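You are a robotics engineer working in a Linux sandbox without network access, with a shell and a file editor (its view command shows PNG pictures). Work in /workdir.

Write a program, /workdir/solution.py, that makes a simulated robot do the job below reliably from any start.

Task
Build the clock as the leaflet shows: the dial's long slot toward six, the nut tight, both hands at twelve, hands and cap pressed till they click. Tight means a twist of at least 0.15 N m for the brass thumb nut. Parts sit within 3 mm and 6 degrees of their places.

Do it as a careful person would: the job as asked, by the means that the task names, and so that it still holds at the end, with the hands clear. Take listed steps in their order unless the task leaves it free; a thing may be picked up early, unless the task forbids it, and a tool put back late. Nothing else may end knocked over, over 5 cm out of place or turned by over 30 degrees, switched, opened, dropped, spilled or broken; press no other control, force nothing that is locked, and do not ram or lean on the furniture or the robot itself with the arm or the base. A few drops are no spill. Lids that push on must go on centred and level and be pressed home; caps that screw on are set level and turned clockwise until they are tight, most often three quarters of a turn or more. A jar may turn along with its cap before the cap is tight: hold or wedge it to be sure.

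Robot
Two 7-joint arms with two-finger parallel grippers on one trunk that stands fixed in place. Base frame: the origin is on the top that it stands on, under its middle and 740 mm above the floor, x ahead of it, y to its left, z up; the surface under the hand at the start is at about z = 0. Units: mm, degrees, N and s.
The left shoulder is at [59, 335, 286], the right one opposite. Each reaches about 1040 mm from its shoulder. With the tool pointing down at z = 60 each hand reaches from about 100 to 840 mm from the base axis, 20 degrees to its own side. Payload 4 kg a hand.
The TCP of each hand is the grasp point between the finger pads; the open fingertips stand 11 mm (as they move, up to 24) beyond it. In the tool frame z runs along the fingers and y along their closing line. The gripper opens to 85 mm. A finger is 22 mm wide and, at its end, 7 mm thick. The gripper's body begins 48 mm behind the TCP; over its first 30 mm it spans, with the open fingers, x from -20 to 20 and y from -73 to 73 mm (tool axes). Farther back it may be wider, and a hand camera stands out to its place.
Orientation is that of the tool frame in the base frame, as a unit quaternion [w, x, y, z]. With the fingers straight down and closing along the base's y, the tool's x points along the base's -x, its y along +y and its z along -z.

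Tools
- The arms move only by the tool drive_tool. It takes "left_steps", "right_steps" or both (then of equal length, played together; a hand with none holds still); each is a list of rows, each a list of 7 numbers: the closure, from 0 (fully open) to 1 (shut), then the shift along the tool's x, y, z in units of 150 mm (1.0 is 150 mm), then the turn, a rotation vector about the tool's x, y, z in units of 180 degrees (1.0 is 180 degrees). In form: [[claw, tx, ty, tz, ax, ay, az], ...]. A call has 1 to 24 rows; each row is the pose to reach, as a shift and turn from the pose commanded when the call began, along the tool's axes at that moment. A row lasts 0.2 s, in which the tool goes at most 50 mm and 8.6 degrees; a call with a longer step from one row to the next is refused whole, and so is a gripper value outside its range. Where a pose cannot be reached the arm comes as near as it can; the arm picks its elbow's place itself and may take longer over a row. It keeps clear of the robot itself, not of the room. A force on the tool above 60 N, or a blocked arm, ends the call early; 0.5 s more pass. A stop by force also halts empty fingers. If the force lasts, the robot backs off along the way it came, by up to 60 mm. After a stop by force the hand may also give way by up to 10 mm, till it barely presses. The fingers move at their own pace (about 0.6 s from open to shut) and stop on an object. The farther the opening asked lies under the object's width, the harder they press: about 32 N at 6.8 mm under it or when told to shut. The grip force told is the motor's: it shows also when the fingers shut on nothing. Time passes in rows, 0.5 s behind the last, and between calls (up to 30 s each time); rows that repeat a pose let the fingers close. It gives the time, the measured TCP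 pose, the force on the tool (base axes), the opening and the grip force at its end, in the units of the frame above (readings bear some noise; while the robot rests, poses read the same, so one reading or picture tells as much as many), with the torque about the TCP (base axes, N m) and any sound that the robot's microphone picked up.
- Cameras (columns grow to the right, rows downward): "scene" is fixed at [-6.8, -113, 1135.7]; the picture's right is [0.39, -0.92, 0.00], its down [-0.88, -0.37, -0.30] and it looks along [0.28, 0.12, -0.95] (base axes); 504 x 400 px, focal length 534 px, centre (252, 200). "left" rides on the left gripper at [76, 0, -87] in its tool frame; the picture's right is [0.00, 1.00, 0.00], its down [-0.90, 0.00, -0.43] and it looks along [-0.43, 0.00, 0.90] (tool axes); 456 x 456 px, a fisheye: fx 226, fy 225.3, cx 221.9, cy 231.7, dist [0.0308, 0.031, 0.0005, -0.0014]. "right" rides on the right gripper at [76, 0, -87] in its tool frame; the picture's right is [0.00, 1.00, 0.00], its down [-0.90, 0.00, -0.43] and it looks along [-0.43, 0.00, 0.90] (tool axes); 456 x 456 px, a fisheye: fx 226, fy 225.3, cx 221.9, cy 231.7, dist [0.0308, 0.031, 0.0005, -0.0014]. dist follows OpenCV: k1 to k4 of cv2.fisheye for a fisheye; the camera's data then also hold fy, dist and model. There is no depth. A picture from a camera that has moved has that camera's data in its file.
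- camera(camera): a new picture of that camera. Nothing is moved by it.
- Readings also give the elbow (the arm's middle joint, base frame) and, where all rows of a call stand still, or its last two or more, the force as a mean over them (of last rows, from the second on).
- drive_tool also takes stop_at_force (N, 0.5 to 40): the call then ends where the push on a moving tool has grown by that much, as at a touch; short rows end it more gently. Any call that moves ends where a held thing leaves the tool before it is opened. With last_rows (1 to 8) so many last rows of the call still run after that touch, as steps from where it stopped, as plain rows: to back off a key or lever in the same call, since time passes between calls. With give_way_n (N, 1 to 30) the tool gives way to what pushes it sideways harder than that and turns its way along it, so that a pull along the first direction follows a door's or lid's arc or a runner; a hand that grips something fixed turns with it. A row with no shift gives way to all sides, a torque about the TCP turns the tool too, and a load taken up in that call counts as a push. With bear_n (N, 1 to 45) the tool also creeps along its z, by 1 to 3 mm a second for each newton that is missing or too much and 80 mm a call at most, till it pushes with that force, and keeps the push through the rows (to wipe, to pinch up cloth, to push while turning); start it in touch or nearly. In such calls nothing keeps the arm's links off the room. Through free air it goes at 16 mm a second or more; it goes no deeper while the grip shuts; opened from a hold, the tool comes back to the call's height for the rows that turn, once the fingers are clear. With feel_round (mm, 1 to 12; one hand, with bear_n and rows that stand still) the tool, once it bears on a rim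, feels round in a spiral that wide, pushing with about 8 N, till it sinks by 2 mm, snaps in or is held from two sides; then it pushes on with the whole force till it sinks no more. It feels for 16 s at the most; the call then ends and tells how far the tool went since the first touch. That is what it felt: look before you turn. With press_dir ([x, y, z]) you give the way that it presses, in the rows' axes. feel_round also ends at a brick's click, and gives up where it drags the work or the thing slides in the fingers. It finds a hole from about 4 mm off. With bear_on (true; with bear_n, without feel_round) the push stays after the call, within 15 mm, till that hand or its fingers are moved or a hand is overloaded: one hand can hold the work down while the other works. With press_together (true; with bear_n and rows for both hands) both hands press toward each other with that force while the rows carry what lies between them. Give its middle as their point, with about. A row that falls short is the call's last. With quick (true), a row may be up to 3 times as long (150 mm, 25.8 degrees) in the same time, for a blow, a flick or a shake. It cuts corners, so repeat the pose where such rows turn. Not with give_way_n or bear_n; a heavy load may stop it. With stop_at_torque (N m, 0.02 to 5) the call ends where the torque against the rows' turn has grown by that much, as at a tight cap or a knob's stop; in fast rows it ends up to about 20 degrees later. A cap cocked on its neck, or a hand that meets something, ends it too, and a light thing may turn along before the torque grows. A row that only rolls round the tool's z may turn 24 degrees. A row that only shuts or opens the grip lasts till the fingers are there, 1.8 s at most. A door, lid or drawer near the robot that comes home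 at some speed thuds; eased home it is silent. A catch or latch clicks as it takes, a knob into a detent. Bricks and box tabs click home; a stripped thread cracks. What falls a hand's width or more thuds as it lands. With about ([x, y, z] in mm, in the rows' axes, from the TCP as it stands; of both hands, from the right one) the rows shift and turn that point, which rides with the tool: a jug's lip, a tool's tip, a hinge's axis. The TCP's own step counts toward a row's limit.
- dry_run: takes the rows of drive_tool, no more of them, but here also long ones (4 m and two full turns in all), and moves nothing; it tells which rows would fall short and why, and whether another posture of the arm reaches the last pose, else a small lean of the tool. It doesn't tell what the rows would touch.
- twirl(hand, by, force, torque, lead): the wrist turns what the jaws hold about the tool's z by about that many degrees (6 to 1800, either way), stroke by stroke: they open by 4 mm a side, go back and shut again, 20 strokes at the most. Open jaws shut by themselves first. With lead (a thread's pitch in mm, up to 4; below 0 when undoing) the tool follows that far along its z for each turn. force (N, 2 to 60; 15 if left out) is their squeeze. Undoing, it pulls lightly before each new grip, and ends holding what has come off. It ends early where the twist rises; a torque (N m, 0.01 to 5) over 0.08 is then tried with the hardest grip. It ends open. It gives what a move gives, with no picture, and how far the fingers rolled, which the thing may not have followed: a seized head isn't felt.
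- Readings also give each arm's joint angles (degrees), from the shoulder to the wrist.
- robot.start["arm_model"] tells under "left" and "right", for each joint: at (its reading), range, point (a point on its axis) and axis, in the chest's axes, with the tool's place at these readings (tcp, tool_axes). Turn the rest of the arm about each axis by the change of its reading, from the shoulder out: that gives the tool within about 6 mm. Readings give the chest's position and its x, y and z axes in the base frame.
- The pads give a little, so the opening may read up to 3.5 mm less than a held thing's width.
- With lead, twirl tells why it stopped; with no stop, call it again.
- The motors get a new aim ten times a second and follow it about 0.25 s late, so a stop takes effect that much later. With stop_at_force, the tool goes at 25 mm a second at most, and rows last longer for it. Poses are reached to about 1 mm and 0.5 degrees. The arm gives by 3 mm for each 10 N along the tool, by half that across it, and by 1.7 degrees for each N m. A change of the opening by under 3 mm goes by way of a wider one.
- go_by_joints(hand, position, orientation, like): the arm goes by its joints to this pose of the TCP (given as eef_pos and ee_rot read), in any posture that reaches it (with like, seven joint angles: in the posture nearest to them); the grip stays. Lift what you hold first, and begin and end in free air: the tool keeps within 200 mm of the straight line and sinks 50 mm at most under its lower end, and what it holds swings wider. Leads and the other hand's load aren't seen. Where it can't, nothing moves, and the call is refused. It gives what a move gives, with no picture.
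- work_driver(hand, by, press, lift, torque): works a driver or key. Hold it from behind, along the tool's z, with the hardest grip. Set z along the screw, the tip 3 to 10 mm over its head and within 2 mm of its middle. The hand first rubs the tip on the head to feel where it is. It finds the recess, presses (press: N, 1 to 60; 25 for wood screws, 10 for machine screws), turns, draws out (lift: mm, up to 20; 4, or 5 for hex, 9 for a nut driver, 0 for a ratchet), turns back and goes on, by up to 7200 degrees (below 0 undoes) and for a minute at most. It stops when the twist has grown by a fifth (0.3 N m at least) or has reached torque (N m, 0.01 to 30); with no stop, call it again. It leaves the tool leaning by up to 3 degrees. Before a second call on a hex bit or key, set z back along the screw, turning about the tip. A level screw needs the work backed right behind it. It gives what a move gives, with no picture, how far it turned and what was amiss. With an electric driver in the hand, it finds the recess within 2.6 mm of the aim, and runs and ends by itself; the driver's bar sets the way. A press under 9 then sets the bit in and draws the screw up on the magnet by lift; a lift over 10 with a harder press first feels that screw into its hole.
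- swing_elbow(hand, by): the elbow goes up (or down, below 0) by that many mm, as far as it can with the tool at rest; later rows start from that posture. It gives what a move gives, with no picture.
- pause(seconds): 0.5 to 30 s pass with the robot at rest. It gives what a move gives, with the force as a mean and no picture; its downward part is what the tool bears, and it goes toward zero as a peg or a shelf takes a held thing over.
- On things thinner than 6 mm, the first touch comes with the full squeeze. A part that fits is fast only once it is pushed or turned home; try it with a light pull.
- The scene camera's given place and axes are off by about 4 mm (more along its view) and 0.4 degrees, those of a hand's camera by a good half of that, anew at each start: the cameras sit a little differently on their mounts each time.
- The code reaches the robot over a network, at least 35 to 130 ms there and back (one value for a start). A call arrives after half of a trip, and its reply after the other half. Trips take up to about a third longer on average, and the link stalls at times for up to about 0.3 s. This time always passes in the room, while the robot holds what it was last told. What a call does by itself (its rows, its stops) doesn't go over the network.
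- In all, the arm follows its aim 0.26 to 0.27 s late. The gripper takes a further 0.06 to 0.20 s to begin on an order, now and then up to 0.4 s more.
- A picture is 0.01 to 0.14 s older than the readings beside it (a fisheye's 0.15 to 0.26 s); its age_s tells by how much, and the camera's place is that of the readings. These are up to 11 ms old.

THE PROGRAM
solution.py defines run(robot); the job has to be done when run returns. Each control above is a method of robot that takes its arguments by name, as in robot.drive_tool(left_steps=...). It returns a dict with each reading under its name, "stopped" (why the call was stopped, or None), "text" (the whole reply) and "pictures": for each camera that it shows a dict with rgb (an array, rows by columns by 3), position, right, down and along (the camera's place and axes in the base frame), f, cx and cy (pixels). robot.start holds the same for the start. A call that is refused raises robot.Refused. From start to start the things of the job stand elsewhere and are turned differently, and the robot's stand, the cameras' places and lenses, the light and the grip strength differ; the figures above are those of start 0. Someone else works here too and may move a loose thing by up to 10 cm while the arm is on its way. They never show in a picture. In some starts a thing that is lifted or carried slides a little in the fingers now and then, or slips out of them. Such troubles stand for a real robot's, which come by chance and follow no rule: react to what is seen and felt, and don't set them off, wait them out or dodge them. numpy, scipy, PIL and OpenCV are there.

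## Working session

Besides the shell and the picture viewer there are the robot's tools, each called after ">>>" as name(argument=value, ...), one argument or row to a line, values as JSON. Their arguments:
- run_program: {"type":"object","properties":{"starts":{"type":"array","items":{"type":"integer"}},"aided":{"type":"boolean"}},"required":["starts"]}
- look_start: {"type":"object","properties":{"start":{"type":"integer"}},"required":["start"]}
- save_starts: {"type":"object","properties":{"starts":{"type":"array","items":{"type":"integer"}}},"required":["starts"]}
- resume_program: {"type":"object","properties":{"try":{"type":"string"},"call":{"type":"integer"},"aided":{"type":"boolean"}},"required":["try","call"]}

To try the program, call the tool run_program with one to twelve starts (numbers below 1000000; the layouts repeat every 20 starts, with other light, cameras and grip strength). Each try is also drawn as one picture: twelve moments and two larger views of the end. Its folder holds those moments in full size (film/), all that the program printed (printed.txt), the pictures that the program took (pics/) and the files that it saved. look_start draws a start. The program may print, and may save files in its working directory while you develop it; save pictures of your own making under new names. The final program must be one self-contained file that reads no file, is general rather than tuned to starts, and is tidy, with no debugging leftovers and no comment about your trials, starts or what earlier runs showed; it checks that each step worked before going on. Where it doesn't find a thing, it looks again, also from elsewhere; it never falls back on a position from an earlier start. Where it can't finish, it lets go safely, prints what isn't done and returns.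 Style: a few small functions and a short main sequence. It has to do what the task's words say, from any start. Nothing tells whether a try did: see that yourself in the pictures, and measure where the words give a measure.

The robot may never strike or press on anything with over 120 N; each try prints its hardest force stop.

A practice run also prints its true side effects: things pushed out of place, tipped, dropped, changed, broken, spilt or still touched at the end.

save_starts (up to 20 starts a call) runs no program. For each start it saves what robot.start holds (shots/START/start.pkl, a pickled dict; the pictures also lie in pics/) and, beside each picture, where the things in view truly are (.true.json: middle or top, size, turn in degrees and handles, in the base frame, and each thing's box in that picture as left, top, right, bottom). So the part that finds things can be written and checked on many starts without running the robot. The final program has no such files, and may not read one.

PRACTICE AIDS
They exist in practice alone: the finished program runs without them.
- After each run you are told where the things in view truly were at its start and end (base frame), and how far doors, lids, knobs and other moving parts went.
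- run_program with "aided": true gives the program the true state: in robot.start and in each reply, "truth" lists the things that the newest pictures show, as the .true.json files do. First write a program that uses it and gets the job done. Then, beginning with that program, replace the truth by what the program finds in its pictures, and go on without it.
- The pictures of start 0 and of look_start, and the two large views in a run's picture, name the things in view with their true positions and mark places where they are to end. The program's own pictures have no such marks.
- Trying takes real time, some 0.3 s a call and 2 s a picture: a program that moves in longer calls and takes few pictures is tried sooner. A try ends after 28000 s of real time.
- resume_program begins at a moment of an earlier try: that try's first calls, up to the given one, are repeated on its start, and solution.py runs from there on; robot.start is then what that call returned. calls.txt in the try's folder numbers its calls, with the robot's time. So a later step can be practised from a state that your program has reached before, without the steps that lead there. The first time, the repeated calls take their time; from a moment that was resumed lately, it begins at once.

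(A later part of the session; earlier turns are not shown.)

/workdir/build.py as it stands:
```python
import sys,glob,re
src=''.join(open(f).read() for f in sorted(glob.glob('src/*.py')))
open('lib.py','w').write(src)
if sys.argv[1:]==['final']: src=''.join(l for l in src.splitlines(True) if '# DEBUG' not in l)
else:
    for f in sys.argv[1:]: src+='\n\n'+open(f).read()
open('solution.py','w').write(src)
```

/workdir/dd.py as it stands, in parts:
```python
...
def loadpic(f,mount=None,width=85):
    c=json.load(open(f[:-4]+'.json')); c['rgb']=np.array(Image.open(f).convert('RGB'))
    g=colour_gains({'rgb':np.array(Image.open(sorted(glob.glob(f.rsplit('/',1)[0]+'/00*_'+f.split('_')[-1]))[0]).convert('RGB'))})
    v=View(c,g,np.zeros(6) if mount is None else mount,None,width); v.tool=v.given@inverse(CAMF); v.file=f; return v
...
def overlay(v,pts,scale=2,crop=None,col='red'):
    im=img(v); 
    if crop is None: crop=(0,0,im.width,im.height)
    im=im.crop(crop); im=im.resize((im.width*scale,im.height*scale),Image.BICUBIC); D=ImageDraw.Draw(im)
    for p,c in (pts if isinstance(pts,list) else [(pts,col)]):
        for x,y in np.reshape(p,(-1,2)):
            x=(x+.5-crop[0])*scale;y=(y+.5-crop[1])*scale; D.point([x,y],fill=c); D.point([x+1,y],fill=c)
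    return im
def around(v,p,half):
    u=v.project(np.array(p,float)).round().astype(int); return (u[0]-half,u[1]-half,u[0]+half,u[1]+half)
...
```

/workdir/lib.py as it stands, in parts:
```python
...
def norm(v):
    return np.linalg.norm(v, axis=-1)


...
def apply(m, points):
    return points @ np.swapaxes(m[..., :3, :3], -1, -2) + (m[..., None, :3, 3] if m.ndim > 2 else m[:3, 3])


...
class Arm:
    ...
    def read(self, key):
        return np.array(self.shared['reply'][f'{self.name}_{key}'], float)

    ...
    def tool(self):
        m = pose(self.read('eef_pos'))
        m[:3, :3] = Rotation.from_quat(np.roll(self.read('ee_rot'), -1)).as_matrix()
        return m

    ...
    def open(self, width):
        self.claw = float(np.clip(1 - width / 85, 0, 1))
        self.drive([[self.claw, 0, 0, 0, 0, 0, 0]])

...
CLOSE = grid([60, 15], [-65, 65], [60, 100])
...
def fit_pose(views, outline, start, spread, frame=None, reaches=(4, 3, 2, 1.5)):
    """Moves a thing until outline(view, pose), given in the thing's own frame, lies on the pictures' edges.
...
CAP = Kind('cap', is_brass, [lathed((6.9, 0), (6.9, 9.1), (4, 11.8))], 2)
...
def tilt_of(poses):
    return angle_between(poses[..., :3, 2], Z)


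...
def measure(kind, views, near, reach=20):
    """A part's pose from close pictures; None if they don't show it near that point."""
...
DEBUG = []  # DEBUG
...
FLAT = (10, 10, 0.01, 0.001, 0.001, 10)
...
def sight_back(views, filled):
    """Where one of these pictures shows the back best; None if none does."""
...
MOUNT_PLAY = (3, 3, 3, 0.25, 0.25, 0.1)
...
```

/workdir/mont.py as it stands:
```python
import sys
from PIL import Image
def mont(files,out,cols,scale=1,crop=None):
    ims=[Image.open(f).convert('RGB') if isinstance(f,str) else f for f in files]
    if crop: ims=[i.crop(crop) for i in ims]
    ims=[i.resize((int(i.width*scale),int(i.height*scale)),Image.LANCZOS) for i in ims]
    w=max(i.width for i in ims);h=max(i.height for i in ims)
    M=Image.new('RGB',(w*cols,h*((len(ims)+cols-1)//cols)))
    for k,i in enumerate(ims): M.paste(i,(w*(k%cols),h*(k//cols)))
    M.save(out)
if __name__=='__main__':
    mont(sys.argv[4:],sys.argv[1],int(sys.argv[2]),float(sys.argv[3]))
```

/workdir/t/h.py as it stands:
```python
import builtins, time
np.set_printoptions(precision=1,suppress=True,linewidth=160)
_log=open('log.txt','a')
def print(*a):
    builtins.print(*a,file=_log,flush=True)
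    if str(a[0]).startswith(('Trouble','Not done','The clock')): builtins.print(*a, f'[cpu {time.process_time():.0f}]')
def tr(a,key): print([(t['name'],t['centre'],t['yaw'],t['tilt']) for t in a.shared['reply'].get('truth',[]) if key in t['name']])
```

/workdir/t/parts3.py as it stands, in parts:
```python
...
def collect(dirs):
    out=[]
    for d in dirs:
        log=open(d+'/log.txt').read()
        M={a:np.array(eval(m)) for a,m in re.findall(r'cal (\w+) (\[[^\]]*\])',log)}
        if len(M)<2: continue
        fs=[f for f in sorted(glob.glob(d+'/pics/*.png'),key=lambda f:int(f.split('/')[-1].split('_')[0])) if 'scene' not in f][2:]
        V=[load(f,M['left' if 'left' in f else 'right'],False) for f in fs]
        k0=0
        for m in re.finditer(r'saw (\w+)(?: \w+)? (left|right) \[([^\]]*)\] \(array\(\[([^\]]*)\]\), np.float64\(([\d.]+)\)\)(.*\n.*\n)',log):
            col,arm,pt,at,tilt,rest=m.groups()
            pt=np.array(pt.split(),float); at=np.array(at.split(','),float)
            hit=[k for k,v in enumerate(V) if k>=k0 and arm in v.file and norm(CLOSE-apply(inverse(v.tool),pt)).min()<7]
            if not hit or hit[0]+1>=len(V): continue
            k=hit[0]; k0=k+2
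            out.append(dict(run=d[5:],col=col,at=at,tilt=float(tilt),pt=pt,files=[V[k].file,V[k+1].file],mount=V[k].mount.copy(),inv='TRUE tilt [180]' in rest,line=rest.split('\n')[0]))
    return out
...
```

```bash
cd /workdir && cat > /tmp/a.py <<'E'
from dd import *
def load(d):
    V=[loadpic(f,None,30) for f in sorted(glob.glob(d+'/pics/*.png'),key=lambda f:int(f.split('/')[-1].split('_')[0])) if 'scene' not in f][2:]
    T=[(int(l.split()[0]),float(l.split()[1])) for l in open(d+'/calls.txt') if 'camera' in l]
    for v,(n,t) in zip(V,T): v.call,v.t=n,t; v.n=int(v.file.split('/')[-1].split('_')[0])
    return V
def aimed_at(a,b):
    P=apply(a.tool,CLOSE); Q=apply(b.tool,CLOSE); D=norm(P[:,None]-Q); i,j=np.unravel_index(D.argmin(),D.shape)
    return P[i] if D.min()<4 else None
E
cp /tmp/a.py t/ld.py; cat >> /tmp/a.py <<'E'
for s in (188,186):
    V=load(f'runs/074_start{s}'); out=[]
    for k,(a,b) in enumerate(zip(V,V[1:])):
        p=aimed_at(a,b)
        if p is not None and a.file[-8:]==b.file[-8:]: out.append(f'{k}@{a.t:.0f}{a.file.split("_")[-1][0]}({p[0]:.0f},{p[1]:.0f},{p[2]:.0f})')
    print(s,len(V),' '.join(out))
E
python3 -c "exec(open('/tmp/a.py').read())"
```

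```text
188 215 20@85r(316,-440,42) 25@332l(249,-146,79) 26@334l(250,-17,40) 27@337l(249,-147,81) 28@341l(250,-146,79) 29@358l(249,-147,40) 31@373r(306,-342,-31) 33@410r(369,0,8) 35@420r(141,-390,10) 45@474l(249,-147,48) 47@488r(303,-324,10) 50@564l(250,-147,55) 51@567l(250,-147,55) 52@751l(250,-146,16) 54@756l(250,-146,40) 56@852l(250,-145,16) 58@857l(248,-147,39) 60@868l(238,280,11) 61@872l(239,280,11) 62@877l(239,283,10) 64@925l(370,-0,9) 68@960l(177,335,10) 72@1005r(202,19,10) 73@1008r(202,18,10) 74@1010r(202,21,9) 76@1068l(370,-0,9) 80@1102l(405,247,10) 81@1106l(406,247,11) 82@1108l(406,249,8) 84@1172r(369,-0,-33) 86@1183r(369,1,12) 87@1187r(368,0,12) 88@1258r(369,1,8) 89@1261r(369,1,8) 90@1266r(370,0,8) 91@1270r(370,-0,-32) 92@1307r(369,0,8) 96@1338r(78,73,10) 100@1374r(105,17,10) 104@1412l(275,329,10) 108@1448l(154,287,10) 112@1496r(-17,176,10) 116@1530r(128,225,10) 120@1564r(269,22,9) 121@1567r(269,21,-30) 122@1572r(269,20,9) 124@1629r(370,0,9) 136@1712l(250,-146,53) 138@1722l(288,284,11) 142@1792r(195,-583,10) 144@1801r(176,-589,-37) 147@1857l(250,-145,65) 149@1871r(183,-379,11) 151@1884r(183,-351,15) 154@1937l(250,-146,71) 156@1953r(139,-384,10) 158@1995r(351,-0,-32) 168@2056l(250,-146,89) 170@2069r(232,-345,10) 172@2139r(369,-1,8) 183@2430l(248,-148,41) 185@2436l(361,-24,11) 186@2440l(362,-24,11) 187@2445l(364,-22,8) 189@2489l(329,-1,-31) 191@2495l(328,-27,11) 201@2555l(250,-146,50) 203@2562l(327,-28,10) 204@2566l(326,-29,11) 205@2571l(328,-27,-32) 207@2632r(369,1,8) 210@2679l(251,-146,42) 213@2685l(251,-146,40)
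186 128 20@86r(312,-444,41) 26@187l(252,-130,39) 27@192l(250,-131,40) 28@194l(249,-131,40) 29@212l(249,-130,40) 31@229r(372,-289,10) 33@289l(370,0,-32) 36@365l(250,-130,56) 37@368l(249,-129,56) 38@482l(250,-129,56) 39@484l(250,-129,57) 40@577l(248,-129,57) 42@582l(248,-128,42) 44@675l(247,-128,56) 46@680l(246,-128,40) 48@691l(99,169,11) 52@747l(94,-144,11) 56@789r(125,125,-30) 60@823r(307,26,9) 64@857r(84,103,10) 68@896r(77,53,10) 72@932r(89,222,-30) 76@972l(179,222,11) 80@1016l(170,298,10) 84@1062l(346,292,-30) 88@1103l(-26,225,11) 92@1160l(396,152,11) 96@1229r(137,-564,11) 98@1237r(122,-550,4) 101@1291l(248,-129,65) 103@1308r(265,-319,-30) 105@1319r(239,-311,15) 108@1380l(248,-128,72) 110@1395r(200,-364,9) 121@1663l(248,-130,80) 123@1668l(368,1,12) 126@1725l(247,-130,81)
```

```bash
cd /workdir && cp t/ld.py /tmp/a.py && cat >> /tmp/a.py <<'E'
def tile(v,p,half=30,label=''):
    im=overlay(v,[],1,around(v,p,half)).resize((240,240),Image.BICUBIC); ImageDraw.Draw(im).text((3,3),label,fill='yellow'); return im
ims=[]
V=load('runs/074_start186'); print([(k,V[k].call,V[k].t,V[k].file[-9:-4]) for k in range(108,114)])
ims+=[tile(V[k],(200,-364,16),20,f'186 {k}') for k in (110,111)]+[tile(V[112],V[112].tool[:3,3]+[0,0,-25],60,'186 held'),tile(V[123],(368,1,6),20,'186 123'),tile(V[125],V[125].tool[:3,3]+[0,0,-25],60,'186 held 2')]
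V=load('runs/074_start188')
for k,p in ((156,(139,-384,16)),(157,(139,-384,16)),(170,(232,-345,16)),(171,(232,-345,16)),(172,(369,-1,6)),(173,(369,-1,6))): ims.append(tile(V[k],p,20,f'188 {k}'))
ims.append(tile(V[174],V[174].tool[:3,3]+[0,0,-25],60,'188 held'))
for k,p in ((185,(362,-24,6)),(186,(362,-24,6)),(187,(362,-24,6)),(191,(328,-27,6)),(192,(328,-27,6)),(203,(328,-27,6)),(207,(369,1,6)),(208,(369,1,6))): ims.append(tile(V[k],p,20,f'188 {k}'))
W=Image.new('RGB',(5*240,4*240))
for k,im in enumerate(ims): W.paste(im,(k%5*240,k//5*240))
W.save('v/cap.png')
E
python3 -c "exec(open('/tmp/a.py').read())"
```

```text
[(108, 646, 1379.9, '_left'), (109, 648, 1382.2, '_left'), (110, 652, 1394.6, 'right'), (111, 655, 1400.3, 'right'), (112, 665, 1428.3, '_left'), (113, 808, 1622.3, '_left')]
```

View /workdir/v/cap.png

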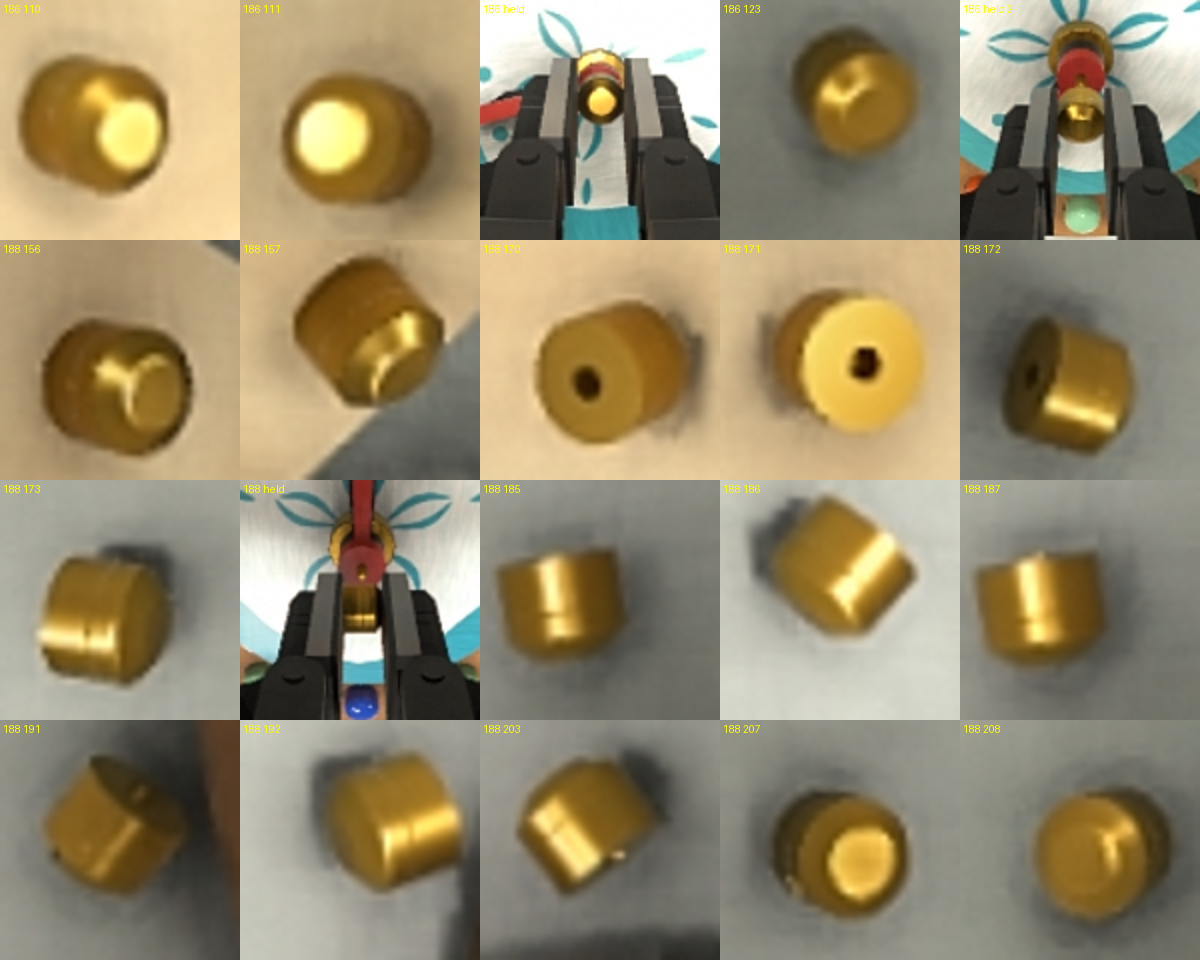

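```bash
cd /workdir && python3 build.py t/h.py && cp final_0715.py solution.py && cat >> t/ld.py <<'E'
import lib, builtins
def calibrated(d):
    V=load(d); q=lib.print if hasattr(lib,'print') else None
    for first in (8,14):
        C=V[first:first+6]; m=np.zeros(6); side=C[0].file[-9:]
        for v in V:
            if v.file[-9:]==side: v.mount=m
        rough=sight_back(C[-2:],[])
        at,share=fit_pose(C,back_outline,rough,FLAT+MOUNT_PLAY,reaches=(8,6,4,2,1.5))
        if share<0.65: print('poor calibration',d,side,share)
    return V
E
cp t/ld.py /tmp/a.py && cat >> /tmp/a.py <<'E'
V=calibrated('runs/074_start188')
for k,p in ((156,(139,-384,10)),(170,(232,-345,10)),(172,(369,-1,8)),(185,(361,-24,10)),(191,(328,-27,10)),(203,(327,-28,10)),(207,(369,1,8))):
    DEBUG.clear(); at=measure(CAP,V[k:k+2],np.array(p,float))
    print(k,None if at is None else (at[:3,3].round(1),tilt_of(at).round()),[tuple(map(float,d)) for d in DEBUG])
E
python3 -c "exec(open('/tmp/a.py').read())"; grep -h "saw cap" runs/073_*/log.txt runs/069_*/log.txt | sed -E 's/np.float64//g; s/array//g; s/ +/ /g' | cut -c1-170
```

```text
156 (array([ 144. , -385.3,   12. ]), np.float64(0.0)) [(0.0, 0.95, 0.86)]
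170 (array([ 233.6, -346.8,   14.5]), np.float64(0.0)) [(0.0, 0.91, 0.84)]
172 (array([363.7,  -0.7,   1.5]), np.float64(0.0)) [(0.0, 0.64, 0.71), (53.0, 0.64, 0.73), (25.0, 0.6, 0.72), (90.0, 0.69, 0.72)]
185 (array([365.8, -27.1,   6.9]), np.float64(87.0)) [(0.0, 0.5, 0.68), (87.0, 0.82, 0.71), (23.0, 0.73, 0.71), (171.0, 0.51, 0.67)]
191 (array([328.1, -32.7,   5.3]), np.float64(84.0)) [(0.0, 0.51, 0.62), (84.0, 0.82, 0.66), (30.0, 0.61, 0.64), (57.0, 0.72, 0.63)]
203 (array([328.7, -32.4,   6.7]), np.float64(87.0)) [(0.0, 0.44, 0.61), (23.0, 0.7, 0.67), (87.0, 0.9, 0.65), (33.0, 0.69, 0.61)]
207 (array([367.2,   3.4,  -0.2]), np.float64(0.0)) [(0.0, 0.99, 0.8)]
 saw cap right [ 258. -261. 10.] (([ 253.3, -266.3, 12. ]), (0.0)) [(0.0, 1.0, 0.87)]
 saw cap right [ 246. -459. 10.] (([ 247.1, -454.5, 12.2]), (0.0)) [(0.0, 1.0, 0.84)]
 saw cap right [ 279. -415. 10.] (([ 283.1, -418.5, 11.7]), (0.0)) [(0.0, 1.0, 0.9)]
 saw cap right [ 178. -319. 10.] (([ 174.9, -317. , -1.9]), (0.0)) [(0.0, 0.71, 0.79), (177.0, 0.76, 0.8), (27.0, 0.7, 0.76), (88.0, 0.76, 0.74)]
 saw cap right [ 301. -388. 10.] (([ 297.5, -386. , 13. ]), (0.0)) [(0.0, 0.97, 0.87)]
 saw cap right [ 130. -458. 10.] (([ 125.4, -456.6, -0.2]), (0.0)) [(0.0, 0.99, 0.78)]
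 saw cap right [ 273. -405. 10.] (([ 273.5, -408.2, 11.8]), (0.0)) [(0.0, 1.0, 0.87)]
 saw cap right [ 193. -324. 10.] (([ 190.7, -322. , -0.2]), (0.0)) [(0.0, 0.97, 0.76)]
 saw cap right [ 304. -446. 10.] (([ 300.8, -441.5, 11.9]), (0.0)) [(0.0, 0.99, 0.9)]
 saw cap right [ 273. -256. 10.] (([ 275. , -255.8, 12.1]), (0.0)) [(0.0, 1.0, 0.9)]
 saw cap right [ 282. -346. 10.] (([ 281.1, -347.2, 11.6]), (0.0)) [(0.0, 1.0, 0.88)]
 saw cap right [ 347. -322. 10.] (([ 345.6, -321. , 11.8]), (0.0)) [(0.0, 0.91, 0.85)]
 saw cap right [ 121. -474. 10.] (([ 120.8, -469.6, -0.1]), (0.0)) [(0.0, 0.97, 0.8)]
 saw cap right [ 255. -397. 10.] (([ 256.1, -389. , 11.6]), (0.0)) [(0.0, 0.99, 0.86)]
 saw cap right [ 305. -463. 10.] (([ 305. , -457.8, 11.8]), (0.0)) [(0.0, 1.0, 0.9)]
 saw cap right [ 260. -352. 10.] (([ 263.9, -346.2, 12.2]), (0.0)) [(0.0, 1.0, 0.89)]
 saw cap right [ 207. -325. 10.] (([ 208.7, -329.5, 11.9]), (0.0)) [(0.0, 1.0, 0.91)]
 saw cap right [ 200. -366. 10.] (([ 203. , -364.4, 12.2]), (0.0)) [(0.0, 1.0, 0.83)]
 saw cap right [ 178. -379. 10.] (([ 176.4, -377.5, 1.2]), (0.0)) [(0.0, 1.0, 0.81)]
 saw cap right [210. -60. 8.] (([210.7, -60.1, 1.4]), (0.0)) [(0.0, 1.0, 0.84)]
 saw cap right [ 139. -388. 10.] (([ 143.5, -386.9, 11.7]), (0.0)) [(0.0, 0.95, 0.83)]
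 saw cap right [350. 0. 8.] (([349.6, 2.9, 0.9]), (0.0)) [(0.0, 1.0, 0.81)]
 saw cap right [ 334. -425. 10.] (([ 331.3, -419.1, 12.6]), (0.0)) [(0.0, 1.0, 0.88)]
```

```bash
cd /workdir && cp t/ld.py /tmp/a.py && cat >> /tmp/a.py <<'E'
for s in (185,189):
    V=load(f'runs/074_start{s}'); last=None; out=[]
    for k,v in enumerate(V[:34]):
        b=sight_back([v],[])
        if b is not None and (last is None or norm(b[:2,3]-last)>12):
            out.append(f'pic{k}@{v.t:.0f}s {b[:2,3].round()} tcp z {v.tool[2,3]:.0f}'); last=b[:2,3]
    print(s,out)
# looks at the shaft from the hour hand on: one pair per part means the click was heard at once
for s in range(180,190):
    V=load(f'runs/074_start{s}'); c=None; seq=''
    pairs=[(a,aimed_at(a,b)) for a,b in zip(V,V[1:]) if a.file[-8:]==b.file[-8:]]
    centre=[p for a,p in pairs if p is not None][-1][:2]
    calls=[l.split() for l in open(f'runs/074_start{s}/calls.txt')]
    tw=max(int(l[0]) for l in calls if l[-1]=='twirl')
    print(s,[(round(a.t),round(p[2])) for a,p in pairs if p is not None and norm(p[:2]-centre)<6 and a.call>tw])
E
python3 -c "exec(open('/tmp/a.py').read())"
```

```text
185 ['pic2@14s [301. -47.] tcp z 221', 'pic11@46s [242. -47.] tcp z 116']
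189 ['pic3@16s [ 357. -130.] tcp z 219', 'pic11@44s [ 316. -114.] tcp z 118']
180 [(512, 55), (517, 79), (620, 55), (625, 38), (1251, 64), (1342, 64), (1440, 72), (1490, 80)]
181 [(474, 56), (480, 38), (578, 56), (583, 39), (1180, 66), (1186, 66), (1262, 33), (1330, 41)]
182 [(554, 17), (558, 39), (658, 57), (664, 40), (1321, 64), (1390, 31), (1441, 39)]
183 [(446, 15), (450, 37), (543, 15), (548, 40), (1254, 64), (1342, 70), (1387, 40)]
184 [(492, 56), (497, 38), (591, 56), (596, 40), (1220, 23), (1305, 71), (1385, 82)]
185 [(506, 17), (510, 41), (604, 17), (608, 41), (1314, 24), (1399, 72), (1460, 81)]
186 [(577, 57), (582, 42), (675, 56), (680, 40), (1291, 65), (1380, 72), (1663, 80), (1725, 81)]
187 [(480, 56), (486, 80), (586, 55), (592, 39), (1127, 46), (1221, 24), (1298, 71), (1394, 80)]
188 [(751, 16), (756, 40), (852, 16), (857, 39), (1712, 53), (1857, 65), (1937, 71), (2056, 89), (2430, 41), (2555, 50), (2679, 42), (2685, 40)]
189 [(476, 15), (481, 79), (578, 55), (583, 39), (1151, 64), (1197, 46), (1275, 72), (1338, 76)]
```

```bash
cd /workdir && md5sum solution.py final_0715.py
```

```text
78ac22fa96a1eea712f710268fc9da1f  solution.py
78ac22fa96a1eea712f710268fc9da1f  final_0715.py
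```

>>> run_program(
  starts=[190,191,192,193,194,195,196,197,198,199],
)

```text
start 190: the program ran to its end; ended at 1485 s after 729 calls; force stops 0; side effects: none; picture: runs/075_start190/film.png
truly, at the start (base frame, mm): oak clock back middle [364.0, -30.0, 33.0], turned -90.0 degrees; orange glass bead middle [253.0, 413.0, 10.0], turned -21.0 degrees; green glass bead middle [204.0, 263.0, 10.0], turned 106.0 degrees; green glass bead middle [206.0, 202.0, 9.0], turned -84.0 degrees; blue glass bead middle [396.0, 446.0, 10.0], turned -92.0 degrees; green glass bead middle [293.0, 380.0, 10.0], turned 147.0 degrees; green glass bead middle [203.0, 360.0, 10.0], turned -159.0 degrees; blue glass bead middle [194.0, 312.0, 10.0], turned -87.0 degrees; green glass bead middle [362.0, 383.0, 10.0], turned 98.0 degrees; green glass bead middle [191.0, 22.0, 10.0], turned 171.0 degrees; blue glass bead middle [440.0, 402.0, 10.0], turned 75.0 degrees; green glass bead middle [183.0, -80.0, 10.0], turned 114.0 degrees; green glass bead middle [142.0, 197.0, 10.0], turned 74.0 degrees; sand dollar dial middle [418.0, -337.0, 38.0], turned -87.0 degrees; brass thumb nut middle [450.0, -232.0, 17.0], turned -170.0 degrees; short hour hand middle [170.0, -414.0, 3.0], turned -165.0 degrees
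truly, at the end (base frame, mm): oak clock back middle [362.0, -33.0, 33.0], turned -91.0 degrees; orange glass bead middle [450.0, -35.0, 25.0], turned 159.0 degrees; green glass bead middle [434.0, -84.0, 25.0], turned -91.0 degrees; green glass bead middle [301.0, 55.0, 25.0], turned -132.0 degrees; blue glass bead middle [250.0, -31.0, 25.0], turned 146.0 degrees; green glass bead middle [400.0, 53.0, 25.0], turned -95.0 degrees; green glass bead middle [264.0, 19.0, 25.0], turned -175.0 degrees; blue glass bead middle [352.0, 67.0, 25.0], turned -163.0 degrees; green glass bead middle [397.0, -119.0, 25.0], turned 97.0 degrees; green glass bead middle [298.0, -118.0, 25.0], turned 155.0 degrees; blue glass bead middle [347.0, -133.0, 25.0], turned 88.0 degrees; green glass bead middle [436.0, 15.0, 25.0], turned 129.0 degrees; green glass bead middle [262.0, -80.0, 25.0], turned 118.0 degrees; sand dollar dial middle [350.0, -32.0, 36.0], turned -93.0 degrees; brass thumb nut middle [349.0, -32.0, 42.0], turned -140.0 degrees; short hour hand middle [370.0, -33.0, 51.0], turned -91.0 degrees
The clock is built.

start 191: the program ran to its end; ended at 1340 s after 665 calls; force stops 0; side effects: none; picture: runs/075_start191/film.png
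truly, at the start (base frame, mm): oak clock back middle [364.0, -80.0, 33.0], turned -90.0 degrees; orange glass bead middle [402.0, 68.0, 10.0], turned 1.0 degrees; green glass bead middle [364.0, 70.0, 10.0], turned 140.0 degrees; green glass bead middle [323.0, 318.0, 10.0], turned 179.0 degrees; blue glass bead middle [490.0, 365.0, 10.0], turned -179.0 degrees; green glass bead middle [243.0, 94.0, 10.0], turned -166.0 degrees; green glass bead middle [389.0, 393.0, 10.0], turned -113.0 degrees; blue glass bead middle [119.0, 248.0, 10.0], turned -75.0 degrees; green glass bead middle [277.0, 347.0, 10.0], turned 145.0 degrees; green glass bead middle [494.0, 230.0, 10.0], turned -159.0 degrees; blue glass bead middle [207.0, 248.0, 10.0], turned 107.0 degrees; green glass bead middle [496.0, 162.0, 10.0], turned -142.0 degrees; green glass bead middle [185.0, 20.0, 10.0], turned 18.0 degrees; sand dollar dial middle [408.0, -387.0, 38.0], turned -88.0 degrees; brass thumb nut middle [462.0, -287.0, 17.0], turned -55.0 degrees; short hour hand middle [320.0, -562.0, 3.0], turned 86.0 degrees
truly, at the end (base frame, mm): oak clock back middle [361.0, -81.0, 33.0], turned -90.0 degrees; orange glass bead middle [449.0, -83.0, 25.0], turned -150.0 degrees; green glass bead middle [263.0, -31.0, 25.0], turned 21.0 degrees; green glass bead middle [262.0, -130.0, 25.0], turned -77.0 degrees; blue glass bead middle [350.0, 18.0, 25.0], turned -89.0 degrees; green glass bead middle [299.0, -167.0, 25.0], turned 177.0 degrees; green glass bead middle [400.0, 4.0, 25.0], turned 95.0 degrees; blue glass bead middle [348.0, -181.0, 25.0], turned 16.0 degrees; green glass bead middle [398.0, -168.0, 25.0], turned -35.0 degrees; green glass bead middle [436.0, -33.0,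 25.0], turned -130.0 degrees; blue glass bead middle [249.0, -80.0, 25.0], turned 92.0 degrees; green glass bead middle [300.0, 6.0, 25.0], turned -24.0 degrees; green glass bead middle [435.0, -132.0, 25.0], turned 17.0 degrees; sand dollar dial middle [348.0, -82.0, 36.0], turned -89.0 degrees; brass thumb nut middle [349.0, -81.0, 42.0], turned -63.0 degrees; short hour hand middle [370.0, -81.0, 51.0], turned -91.0 degrees
The clock is built.

start 192: the program ran to its end; ended at 1496 s after 755 calls; force stops 0; side effects: none; picture: runs/075_start192/film.png
truly, at the start (base frame, mm): oak clock back middle [367.0, -25.0, 33.0], turned -90.0 degrees; orange glass bead middle [237.0, 141.0, 10.0], turned 28.0 degrees; green glass bead middle [492.0, 232.0, 10.0], turned -75.0 degrees; green glass bead middle [271.0, 189.0, 19.0], turned -90.0 degrees; blue glass bead middle [261.0, 374.0, 10.0], turned 150.0 degrees; green glass bead middle [190.0, 36.0, 10.0], turned -173.0 degrees; green glass bead middle [188.0, 116.0, 10.0], turned 144.0 degrees; blue glass bead middle [202.0, 335.0, 10.0], turned 88.0 degrees; green glass bead middle [331.0, 395.0, 10.0], turned 177.0 degrees; green glass bead middle [391.0, 381.0, 10.0], turned -139.0 degrees; blue glass bead middle [176.0, 210.0, 10.0], turned 74.0 degrees; green glass bead middle [192.0, 262.0, 10.0], turned 126.0 degrees; green glass bead middle [147.0, -82.0, 10.0], turned -90.0 degrees; sand dollar dial middle [413.0, -345.0, 38.0], turned -90.0 degrees; brass thumb nut middle [400.0, -189.0, 12.0], turned -172.0 degrees; short hour hand middle [351.0, -478.0, 3.0], turned 68.0 degrees
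truly, at the end (base frame, mm): oak clock back middle [365.0, -25.0, 33.0], turned -90.0 degrees; orange glass bead middle [453.0, -26.0, 25.0], turned 147.0 degrees; green glass bead middle [439.0, 26.0, 25.0], turned 136.0 degrees; green glass bead middle [402.0, -111.0, 25.0], turned -168.0 degrees; blue glass bead middle [353.0, 76.0, 25.0], turned -165.0 degrees; green glass bead middle [266.0, -74.0, 25.0], turned 156.0 degrees; green glass bead middle [440.0, -75.0, 25.0], turned 115.0 degrees; blue glass bead middle [352.0, -124.0, 25.0], turned 43.0 degrees; green glass bead middle [302.0, 62.0, 25.0], turned -64.0 degrees; green glass bead middle [266.0, 25.0, 25.0], turned 100.0 degrees; blue glass bead middle [253.0, -24.0, 25.0], turned 29.0 degrees; green glass bead middle [403.0, 62.0, 25.0], turned 19.0 degrees; green glass bead middle [302.0, -110.0, 25.0], turned 91.0 degrees; sand dollar dial middle [352.0, -25.0, 36.0], turned -91.0 degrees; brass thumb nut middle [352.0, -25.0, 42.0], turned 99.0 degrees; short hour hand middle [373.0, -25.0, 51.0], turned -91.0 degrees
The clock is built.

start 193: the program ran to its end; ended at 1361 s after 650 calls; force stops 0; side effects: none; picture: runs/075_start193/film.png
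truly, at the start (base frame, mm): oak clock back middle [364.0, -130.0, 33.0], turned -90.0 degrees; orange glass bead middle [196.0, 101.0, 10.0], turned 31.0 degrees; green glass bead middle [428.0, 287.0, 10.0], turned -39.0 degrees; green glass bead middle [297.0, 21.0, 10.0], turned 76.0 degrees; blue glass bead middle [178.0, -65.0, 10.0], turned -172.0 degrees; green glass bead middle [185.0, 49.0, 10.0], turned -157.0 degrees; green glass bead middle [187.0, 191.0, 10.0], turned -127.0 degrees; blue glass bead middle [151.0, 121.0, 10.0], turned -113.0 degrees; green glass bead middle [189.0, -3.0, 10.0], turned -86.0 degrees; green glass bead middle [491.0, 213.0, 10.0], turned -65.0 degrees; blue glass bead middle [237.0, 41.0, 10.0], turned -48.0 degrees; green glass bead middle [344.0, 281.0, 10.0], turned -157.0 degrees; green glass bead middle [206.0, 244.0, 10.0], turned 77.0 degrees; sand dollar dial middle [413.0, -445.0, 38.0], turned -90.0 degrees; brass thumb nut middle [478.0, -335.0, 17.0], turned -3.0 degrees; short hour hand middle [283.0, -528.0, 15.0], turned 148.0 degrees
truly, at the end (base frame, mm): oak clock back middle [359.0, -129.0, 33.0], turned -91.0 degrees; orange glass bead middle [446.0, -130.0, 25.0], turned -75.0 degrees; green glass bead middle [298.0, -41.0, 25.0], turned -40.0 degrees; green glass bead middle [294.0, -214.0, 25.0], turned 164.0 degrees; blue glass bead middle [246.0, -127.0, 25.0], turned -23.0 degrees; green glass bead middle [258.0, -177.0, 25.0], turned -84.0 degrees; green glass bead middle [431.0, -180.0, 25.0], turned -112.0 degrees; blue glass bead middle [344.0, -228.0, 25.0], turned 22.0 degrees; green glass bead middle [262.0, -77.0, 25.0], turned 80.0 degrees; green glass bead middle [398.0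, -43.0, 25.0], turned -6.0 degrees; blue glass bead middle [349.0, -28.0, 25.0], turned 161.0 degrees; green glass bead middle [433.0, -80.0, 25.0], turned -53.0 degrees; green glass bead middle [395.0, -216.0, 25.0], turned 91.0 degrees; sand dollar dial middle [347.0, -129.0, 36.0], turned -92.0 degrees; brass thumb nut middle [347.0, -129.0, 42.0], turned 2.0 degrees; short hour hand middle [368.0, -129.0, 51.0], turned -91.0 degrees
The clock is built.

start 194: the program ran to its end; ended at 1831 s after 902 calls; force stops 0; side effects: none; picture: runs/075_start194/film.png
truly, at the start (base frame, mm): oak clock back middle [364.0, -130.0, 33.0], turned -90.0 degrees; orange glass bead middle [193.0, 267.0, 10.0], turned 32.0 degrees; green glass bead middle [355.0, 25.0, 10.0], turned 34.0 degrees; green glass bead middle [226.0, 23.0, 10.0], turned -3.0 degrees; blue glass bead middle [414.0, 281.0, 10.0], turned -48.0 degrees; green glass bead middle [218.0, 201.0, 10.0], turned -91.0 degrees; green glass bead middle [187.0, 118.0, 10.0], turned 38.0 degrees; blue glass bead middle [336.0, 287.0, 10.0], turned 140.0 degrees; green glass bead middle [492.0, 242.0, 10.0], turned -48.0 degrees; green glass bead middle [465.0, 33.0, 9.0], turned -179.0 degrees; blue glass bead middle [198.0, -81.0, 10.0], turned -104.0 degrees; green glass bead middle [127.0, 18.0, 10.0], turned 129.0 degrees; green glass bead middle [259.0, 282.0, 10.0], turned 81.0 degrees; sand dollar dial middle [414.0, -441.0, 38.0], turned -90.0 degrees; brass thumb nut middle [459.0, -316.0, 17.0], turned 9.0 degrees; short hour hand middle [85.0, -480.0, 3.0], turned 54.0 degrees
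truly, at the end (base frame, mm): oak clock back middle [361.0, -129.0, 33.0], turned -90.0 degrees; orange glass bead middle [448.0, -128.0, 25.0], turned -162.0 degrees; green glass bead middle [263.0, -78.0, 25.0], turned -87.0 degrees; green glass bead middle [299.0, -42.0, 25.0], turned -124.0 degrees; blue glass bead middle [249.0, -129.0, 25.0], turned -154.0 degrees; green glass bead middle [299.0, -215.0, 25.0], turned -31.0 degrees; green glass bead middle [435.0, -178.0, 25.0], turned -96.0 degrees; blue glass bead middle [349.0, -29.0, 25.0], turned 124.0 degrees; green glass bead middle [263.0, -178.0, 25.0], turned 161.0 degrees; green glass bead middle [435.0, -79.0, 25.0], turned 59.0 degrees; blue glass bead middle [349.0, -229.0, 25.0], turned 17.0 degrees; green glass bead middle [399.0, -42.0, 25.0], turned -17.0 degrees; green glass bead middle [399.0, -215.0, 25.0], turned 96.0 degrees; sand dollar dial middle [349.0, -129.0, 36.0], turned -89.0 degrees; brass thumb nut middle [349.0, -129.0, 42.0], turned 56.0 degrees; short hour hand middle [370.0, -129.0, 51.0], turned -90.0 degrees
Trouble: the nut slipped in the fingers.
Trouble: the green bead is not in the fingers.
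Trouble: the left hand cannot get there.
Trouble: the left hand cannot get there.
Trouble: the left hand cannot get there.
Trouble: the minute hand slipped in the fingers.
The clock is built.

start 195: the program ran to its end; ended at 1543 s after 742 calls; force stops 0; side effects: none; picture: runs/075_start195/film.png
truly, at the start (base frame, mm): oak clock back middle [364.0, -230.0, 33.0], turned -90.0 degrees; orange glass bead middle [513.0, -40.0, 9.0], turned 64.0 degrees; green glass bead middle [445.0, 227.0, 10.0], turned -81.0 degrees; green glass bead middle [254.0, -74.0, 10.0], turned -102.0 degrees; blue glass bead middle [190.0, 54.0, 10.0], turned -18.0 degrees; green glass bead middle [303.0, 236.0, 10.0], turned 166.0 degrees; green glass bead middle [412.0, -72.0, 10.0], turned 140.0 degrees; blue glass bead middle [463.0, -73.0, 10.0], turned 72.0 degrees; green glass bead middle [52.0, 93.0, 10.0], turned 59.0 degrees; green glass bead middle [490.0, 20.0, 10.0], turned -148.0 degrees; blue glass bead middle [212.0, 197.0, 10.0], turned -13.0 degrees; green glass bead middle [352.0, 165.0, 10.0], turned -31.0 degrees; green glass bead middle [139.0, -259.0, 10.0], turned 82.0 degrees; sand dollar dial middle [413.0, -545.0, 38.0], turned -90.0 degrees; brass thumb nut middle [400.0, -389.0, 12.0], turned -172.0 degrees; short hour hand middle [293.0, -656.0, 10.0], turned -178.0 degrees
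truly, at the end (base frame, mm): oak clock back middle [362.0, -228.0, 33.0], turned -90.0 degrees; orange glass bead middle [449.0, -229.0, 25.0], turned 47.0 degrees; green glass bead middle [264.0, -278.0, 25.0], turned 23.0 degrees; green glass bead middle [399.0, -314.0, 25.0], turned 138.0 degrees; blue glass bead middle [250.0, -229.0, 25.0], turned -169.0 degrees; green glass bead middle [300.0, -314.0, 25.0], turned -150.0 degrees; green glass bead middle [436.0, -179.0, 25.0], turned 81.0 degrees; blue glass bead middle [350.0, -128.0, 25.0], turned -33.0 degrees; green glass bead middle [262.0, -178.0, 25.0], turned 15.0 degrees; green glass bead middle [300.0, -142.0, 25.0], turned -13.0 degrees; blue glass bead middle [350.0, -328.0, 25.0], turned 62.0 degrees; green glass bead middle [400.0, -142.0, 25.0], turned -77.0 degrees; green glass bead middle [437.0, -278.0, 25.0], turned 126.0 degrees; sand dollar dial middle [349.0, -228.0, 36.0], turned -88.0 degrees; brass thumb nut middle [350.0, -228.0, 42.0], turned 157.0 degrees; short hour hand middle [371.0, -228.0, 51.0], turned -90.0 degrees
The clock is built.

start 196: the program ran to its end; ended at 1282 s after 640 calls; force stops 0; side effects: none; picture: runs/075_start196/film.png
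truly, at the start (base frame, mm): oak clock back middle [364.0, -30.0, 33.0], turned -90.0 degrees; orange glass bead middle [418.0, 428.0, 10.0], turned 21.0 degrees; green glass bead middle [187.0, 381.0, 10.0], turned -20.0 degrees; green glass bead middle [199.0, 124.0, 10.0], turned 166.0 degrees; blue glass bead middle [326.0, 129.0, 10.0], turned -156.0 degrees; green glass bead middle [161.0, 224.0, 10.0], turned 164.0 degrees; green glass bead middle [256.0, 141.0, 10.0], turned 155.0 degrees; blue glass bead middle [190.0, 325.0, 10.0], turned 68.0 degrees; green glass bead middle [122.0, 179.0, 10.0], turned 101.0 degrees; green glass bead middle [447.0, 190.0, 19.0], turned -39.0 degrees; blue glass bead middle [365.0, 388.0, 10.0], turned -106.0 degrees; green glass bead middle [154.0, 55.0, 10.0], turned 99.0 degrees; green glass bead middle [470.0, 129.0, 10.0], turned -176.0 degrees; sand dollar dial middle [413.0, -345.0, 38.0], turned -90.0 degrees; brass thumb nut middle [425.0, -206.0, 17.0], turned 101.0 degrees; short hour hand middle [231.0, -412.0, 15.0], turned -149.0 degrees
truly, at the end (base frame, mm): oak clock back middle [360.0, -29.0, 33.0], turned -91.0 degrees; orange glass bead middle [447.0, -30.0, 25.0], turned -38.0 degrees; green glass bead middle [296.0, -115.0, 25.0], turned 8.0 degrees; green glass bead middle [396.0, -116.0, 25.0], turned 121.0 degrees; blue glass bead middle [347.0, -129.0, 25.0], turned -158.0 degrees; green glass bead middle [433.0, -80.0, 25.0], turned -137.0 degrees; green glass bead middle [261.0, -78.0, 25.0], turned 95.0 degrees; blue glass bead middle [347.0, 71.0, 25.0], turned -8.0 degrees; green glass bead middle [261.0, 22.0, 25.0], turned -35.0 degrees; green glass bead middle [298.0, 58.0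, 25.0], turned -144.0 degrees; blue glass bead middle [248.0, -28.0, 25.0], turned -1.0 degrees; green glass bead middle [434.0, 20.0, 25.0], turned -112.0 degrees; green glass bead middle [398.0, 57.0, 25.0], turned 94.0 degrees; sand dollar dial middle [347.0, -30.0, 36.0], turned -91.0 degrees; brass thumb nut middle [347.0, -29.0, 42.0], turned 80.0 degrees; short hour hand middle [368.0, -29.0, 51.0], turned -90.0 degrees
The clock is built.

start 197: the program ran to its end; ended at 1549 s after 755 calls; force stops 0; side effects: none; picture: runs/075_start197/film.png
truly, at the start (base frame, mm): oak clock back middle [360.0, -146.0, 33.0], turned 86.0 degrees; orange glass bead middle [193.0, 198.0, 10.0], turned 160.0 degrees; green glass bead middle [437.0, 22.0, 10.0], turned 179.0 degrees; green glass bead middle [301.0, 360.0, 10.0], turned -148.0 degrees; blue glass bead middle [445.0, 89.0, 19.0], turned -90.0 degrees; green glass bead middle [227.0, 24.0, 9.0], turned -26.0 degrees; green glass bead middle [246.0, 353.0, 10.0], turned -173.0 degrees; blue glass bead middle [431.0, 285.0, 10.0], turned 77.0 degrees; green glass bead middle [229.0, 209.0, 10.0], turned -12.0 degrees; green glass bead middle [311.0, 290.0, 10.0], turned -57.0 degrees; blue glass bead middle [79.0, 216.0, 10.0], turned -139.0 degrees; green glass bead middle [188.0, 147.0, 10.0], turned -158.0 degrees; green glass bead middle [187.0, 8.0, 10.0], turned -81.0 degrees; sand dollar dial middle [413.0, -445.0, 38.0], turned -90.0 degrees; brass thumb nut middle [453.0, -354.0, 17.0], turned -155.0 degrees; short hour hand middle [207.0, -539.0, 3.0], turned -92.0 degrees
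truly, at the end (base frame, mm): oak clock back middle [315.0, -99.0, 33.0], turned 85.0 degrees; orange glass bead middle [228.0, -92.0, 25.0], turned 156.0 degrees; green glass bead middle [418.0, -58.0, 25.0], turned 100.0 degrees; green glass bead middle [370.0, -191.0, 25.0], turned -63.0 degrees; blue glass bead middle [320.0, -200.0, 25.0], turned 176.0 degrees; green glass bead middle [270.0, -183.0, 25.0], turned -50.0 degrees; green glass bead middle [410.0, -157.0, 25.0], turned -148.0 degrees; blue glass bead middle [428.0, -109.0, 25.0], turned -32.0 degrees; green glass bead middle [284.0, -10.0, 25.0], turned -76.0 degrees; green glass bead middle [385.0, -18.0, 25.0], turned -136.0 degrees; blue glass bead middle [335.0, -1.0, 25.0], turned -172.0 degrees; green glass bead middle [246.0, -44.0, 25.0], turned 137.0 degrees; green glass bead middle [238.0, -142.0, 25.0], turned -27.0 degrees; sand dollar dial middle [328.0, -101.0, 36.0], turned 86.0 degrees; brass thumb nut middle [328.0, -100.0, 42.0], turned -90.0 degrees; short hour hand middle [307.0, -98.0, 51.0], turned 85.0 degrees
The clock is built.

start 198: the program ran to its end; ended at 1425 s after 714 calls; force stops 0; side effects: none; picture: runs/075_start198/film.png
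truly, at the start (base frame, mm): oak clock back middle [364.0, -30.0, 33.0], turned -90.0 degrees; orange glass bead middle [211.0, 333.0, 10.0], turned 99.0 degrees; green glass bead middle [200.0, 240.0, 10.0], turned -179.0 degrees; green glass bead middle [121.0, 10.0, 10.0], turned 141.0 degrees; blue glass bead middle [513.0, 209.0, 9.0], turned -86.0 degrees; green glass bead middle [352.0, 124.0, 10.0], turned 79.0 degrees; green glass bead middle [155.0, 160.0, 10.0], turned 32.0 degrees; blue glass bead middle [148.0, 344.0, 10.0], turned 89.0 degrees; green glass bead middle [299.0, 126.0, 10.0], turned -26.0 degrees; green glass bead middle [308.0, 383.0, 10.0], turned -129.0 degrees; blue glass bead middle [438.0, 125.0, 10.0], turned -38.0 degrees; green glass bead middle [482.0, 137.0, 10.0], turned -145.0 degrees; green glass bead middle [329.0, 255.0, 19.0], turned 116.0 degrees; sand dollar dial middle [414.0, -328.0, 38.0], turned -87.0 degrees; brass thumb nut middle [390.0, -213.0, 17.0], turned -166.0 degrees; short hour hand middle [259.0, -414.0, 15.0], turned -77.0 degrees
truly, at the end (base frame, mm): oak clock back middle [361.0, -31.0, 33.0], turned -90.0 degrees; orange glass bead middle [449.0, -31.0, 25.0], turned -41.0 degrees; green glass bead middle [398.0, -117.0, 25.0], turned -164.0 degrees; green glass bead middle [298.0, -117.0, 25.0], turned 143.0 degrees; blue glass bead middle [350.0, 70.0, 25.0], turned 134.0 degrees; green glass bead middle [263.0, 20.0, 25.0], turned -26.0 degrees; green glass bead middle [435.0, -81.0, 25.0], turned 47.0 degrees; blue glass bead middle [348.0, -130.0, 25.0], turned -136.0 degrees; green glass bead middle [262.0, -80.0, 25.0], turned -176.0 degrees; green glass bead middle [300.0, 57.0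, 25.0], turned 161.0 degrees; blue glass bead middle [249.0, -30.0, 25.0], turned -104.0 degrees; green glass bead middle [435.0, 19.0, 25.0], turned -101.0 degrees; green glass bead middle [399.0, 56.0, 25.0], turned 41.0 degrees; sand dollar dial middle [349.0, -31.0, 36.0], turned -90.0 degrees; brass thumb nut middle [349.0, -31.0, 42.0], turned 169.0 degrees; short hour hand middle [370.0, -31.0, 51.0], turned -90.0 degrees
The clock is built.

start 199: the program ran to its end; ended at 1287 s after 640 calls; force stops 0; side effects: none; picture: runs/075_start199/film.png
truly, at the start (base frame, mm): oak clock back middle [364.0, -130.0, 33.0], turned -90.0 degrees; orange glass bead middle [156.0, 144.0, 10.0], turned 137.0 degrees; green glass bead middle [237.0, 280.0, 10.0], turned 56.0 degrees; green glass bead middle [267.0, 320.0, 10.0], turned -2.0 degrees; blue glass bead middle [274.0, 26.0, 10.0], turned 45.0 degrees; green glass bead middle [318.0, 26.0, 10.0], turned 121.0 degrees; green glass bead middle [205.0, 144.0, 10.0], turned -40.0 degrees; blue glass bead middle [473.0, 29.0, 10.0], turned 171.0 degrees; green glass bead middle [432.0, 296.0, 10.0], turned -15.0 degrees; green glass bead middle [365.0, 35.0, 10.0], turned 106.0 degrees; blue glass bead middle [189.0, -104.0, 10.0], turned 115.0 degrees; green glass bead middle [133.0, 65.0, 10.0], turned -95.0 degrees; green glass bead middle [488.0, 274.0, 10.0], turned 161.0 degrees; sand dollar dial middle [413.0, -445.0, 38.0], turned -90.0 degrees; brass thumb nut middle [399.0, -323.0, 17.0], turned 12.0 degrees; short hour hand middle [169.0, -515.0, 3.0], turned 45.0 degrees
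truly, at the end (base frame, mm): oak clock back middle [362.0, -129.0, 33.0], turned -91.0 degrees; orange glass bead middle [449.0, -130.0, 25.0], turned -57.0 degrees; green glass bead middle [262.0, -178.0, 25.0], turned 116.0 degrees; green glass bead middle [401.0, -43.0, 25.0], turned 176.0 degrees; blue glass bead middle [351.0, -29.0, 25.0], turned -45.0 degrees; green glass bead middle [435.0, -179.0, 25.0], turned 1.0 degrees; green glass bead middle [299.0, -215.0, 25.0], turned -176.0 degrees; blue glass bead middle [348.0, -229.0, 25.0], turned 125.0 degrees; green glass bead middle [264.0, -77.0, 25.0], turned -17.0 degrees; green glass bead middle [301.0, -42.0, 25.0], turned 135.0 degrees; blue glass bead middle [250.0, -129.0, 25.0], turned -156.0 degrees; green glass bead middle [399.0, -215.0, 25.0], turned 9.0 degrees; green glass bead middle [436.0, -79.0, 25.0], turned -171.0 degrees; sand dollar dial middle [349.0, -129.0, 36.0], turned -91.0 degrees; brass thumb nut middle [350.0, -129.0, 42.0], turned 54.0 degrees; short hour hand middle [371.0, -129.0, 51.0], turned -91.0 degrees
The clock is built.
```

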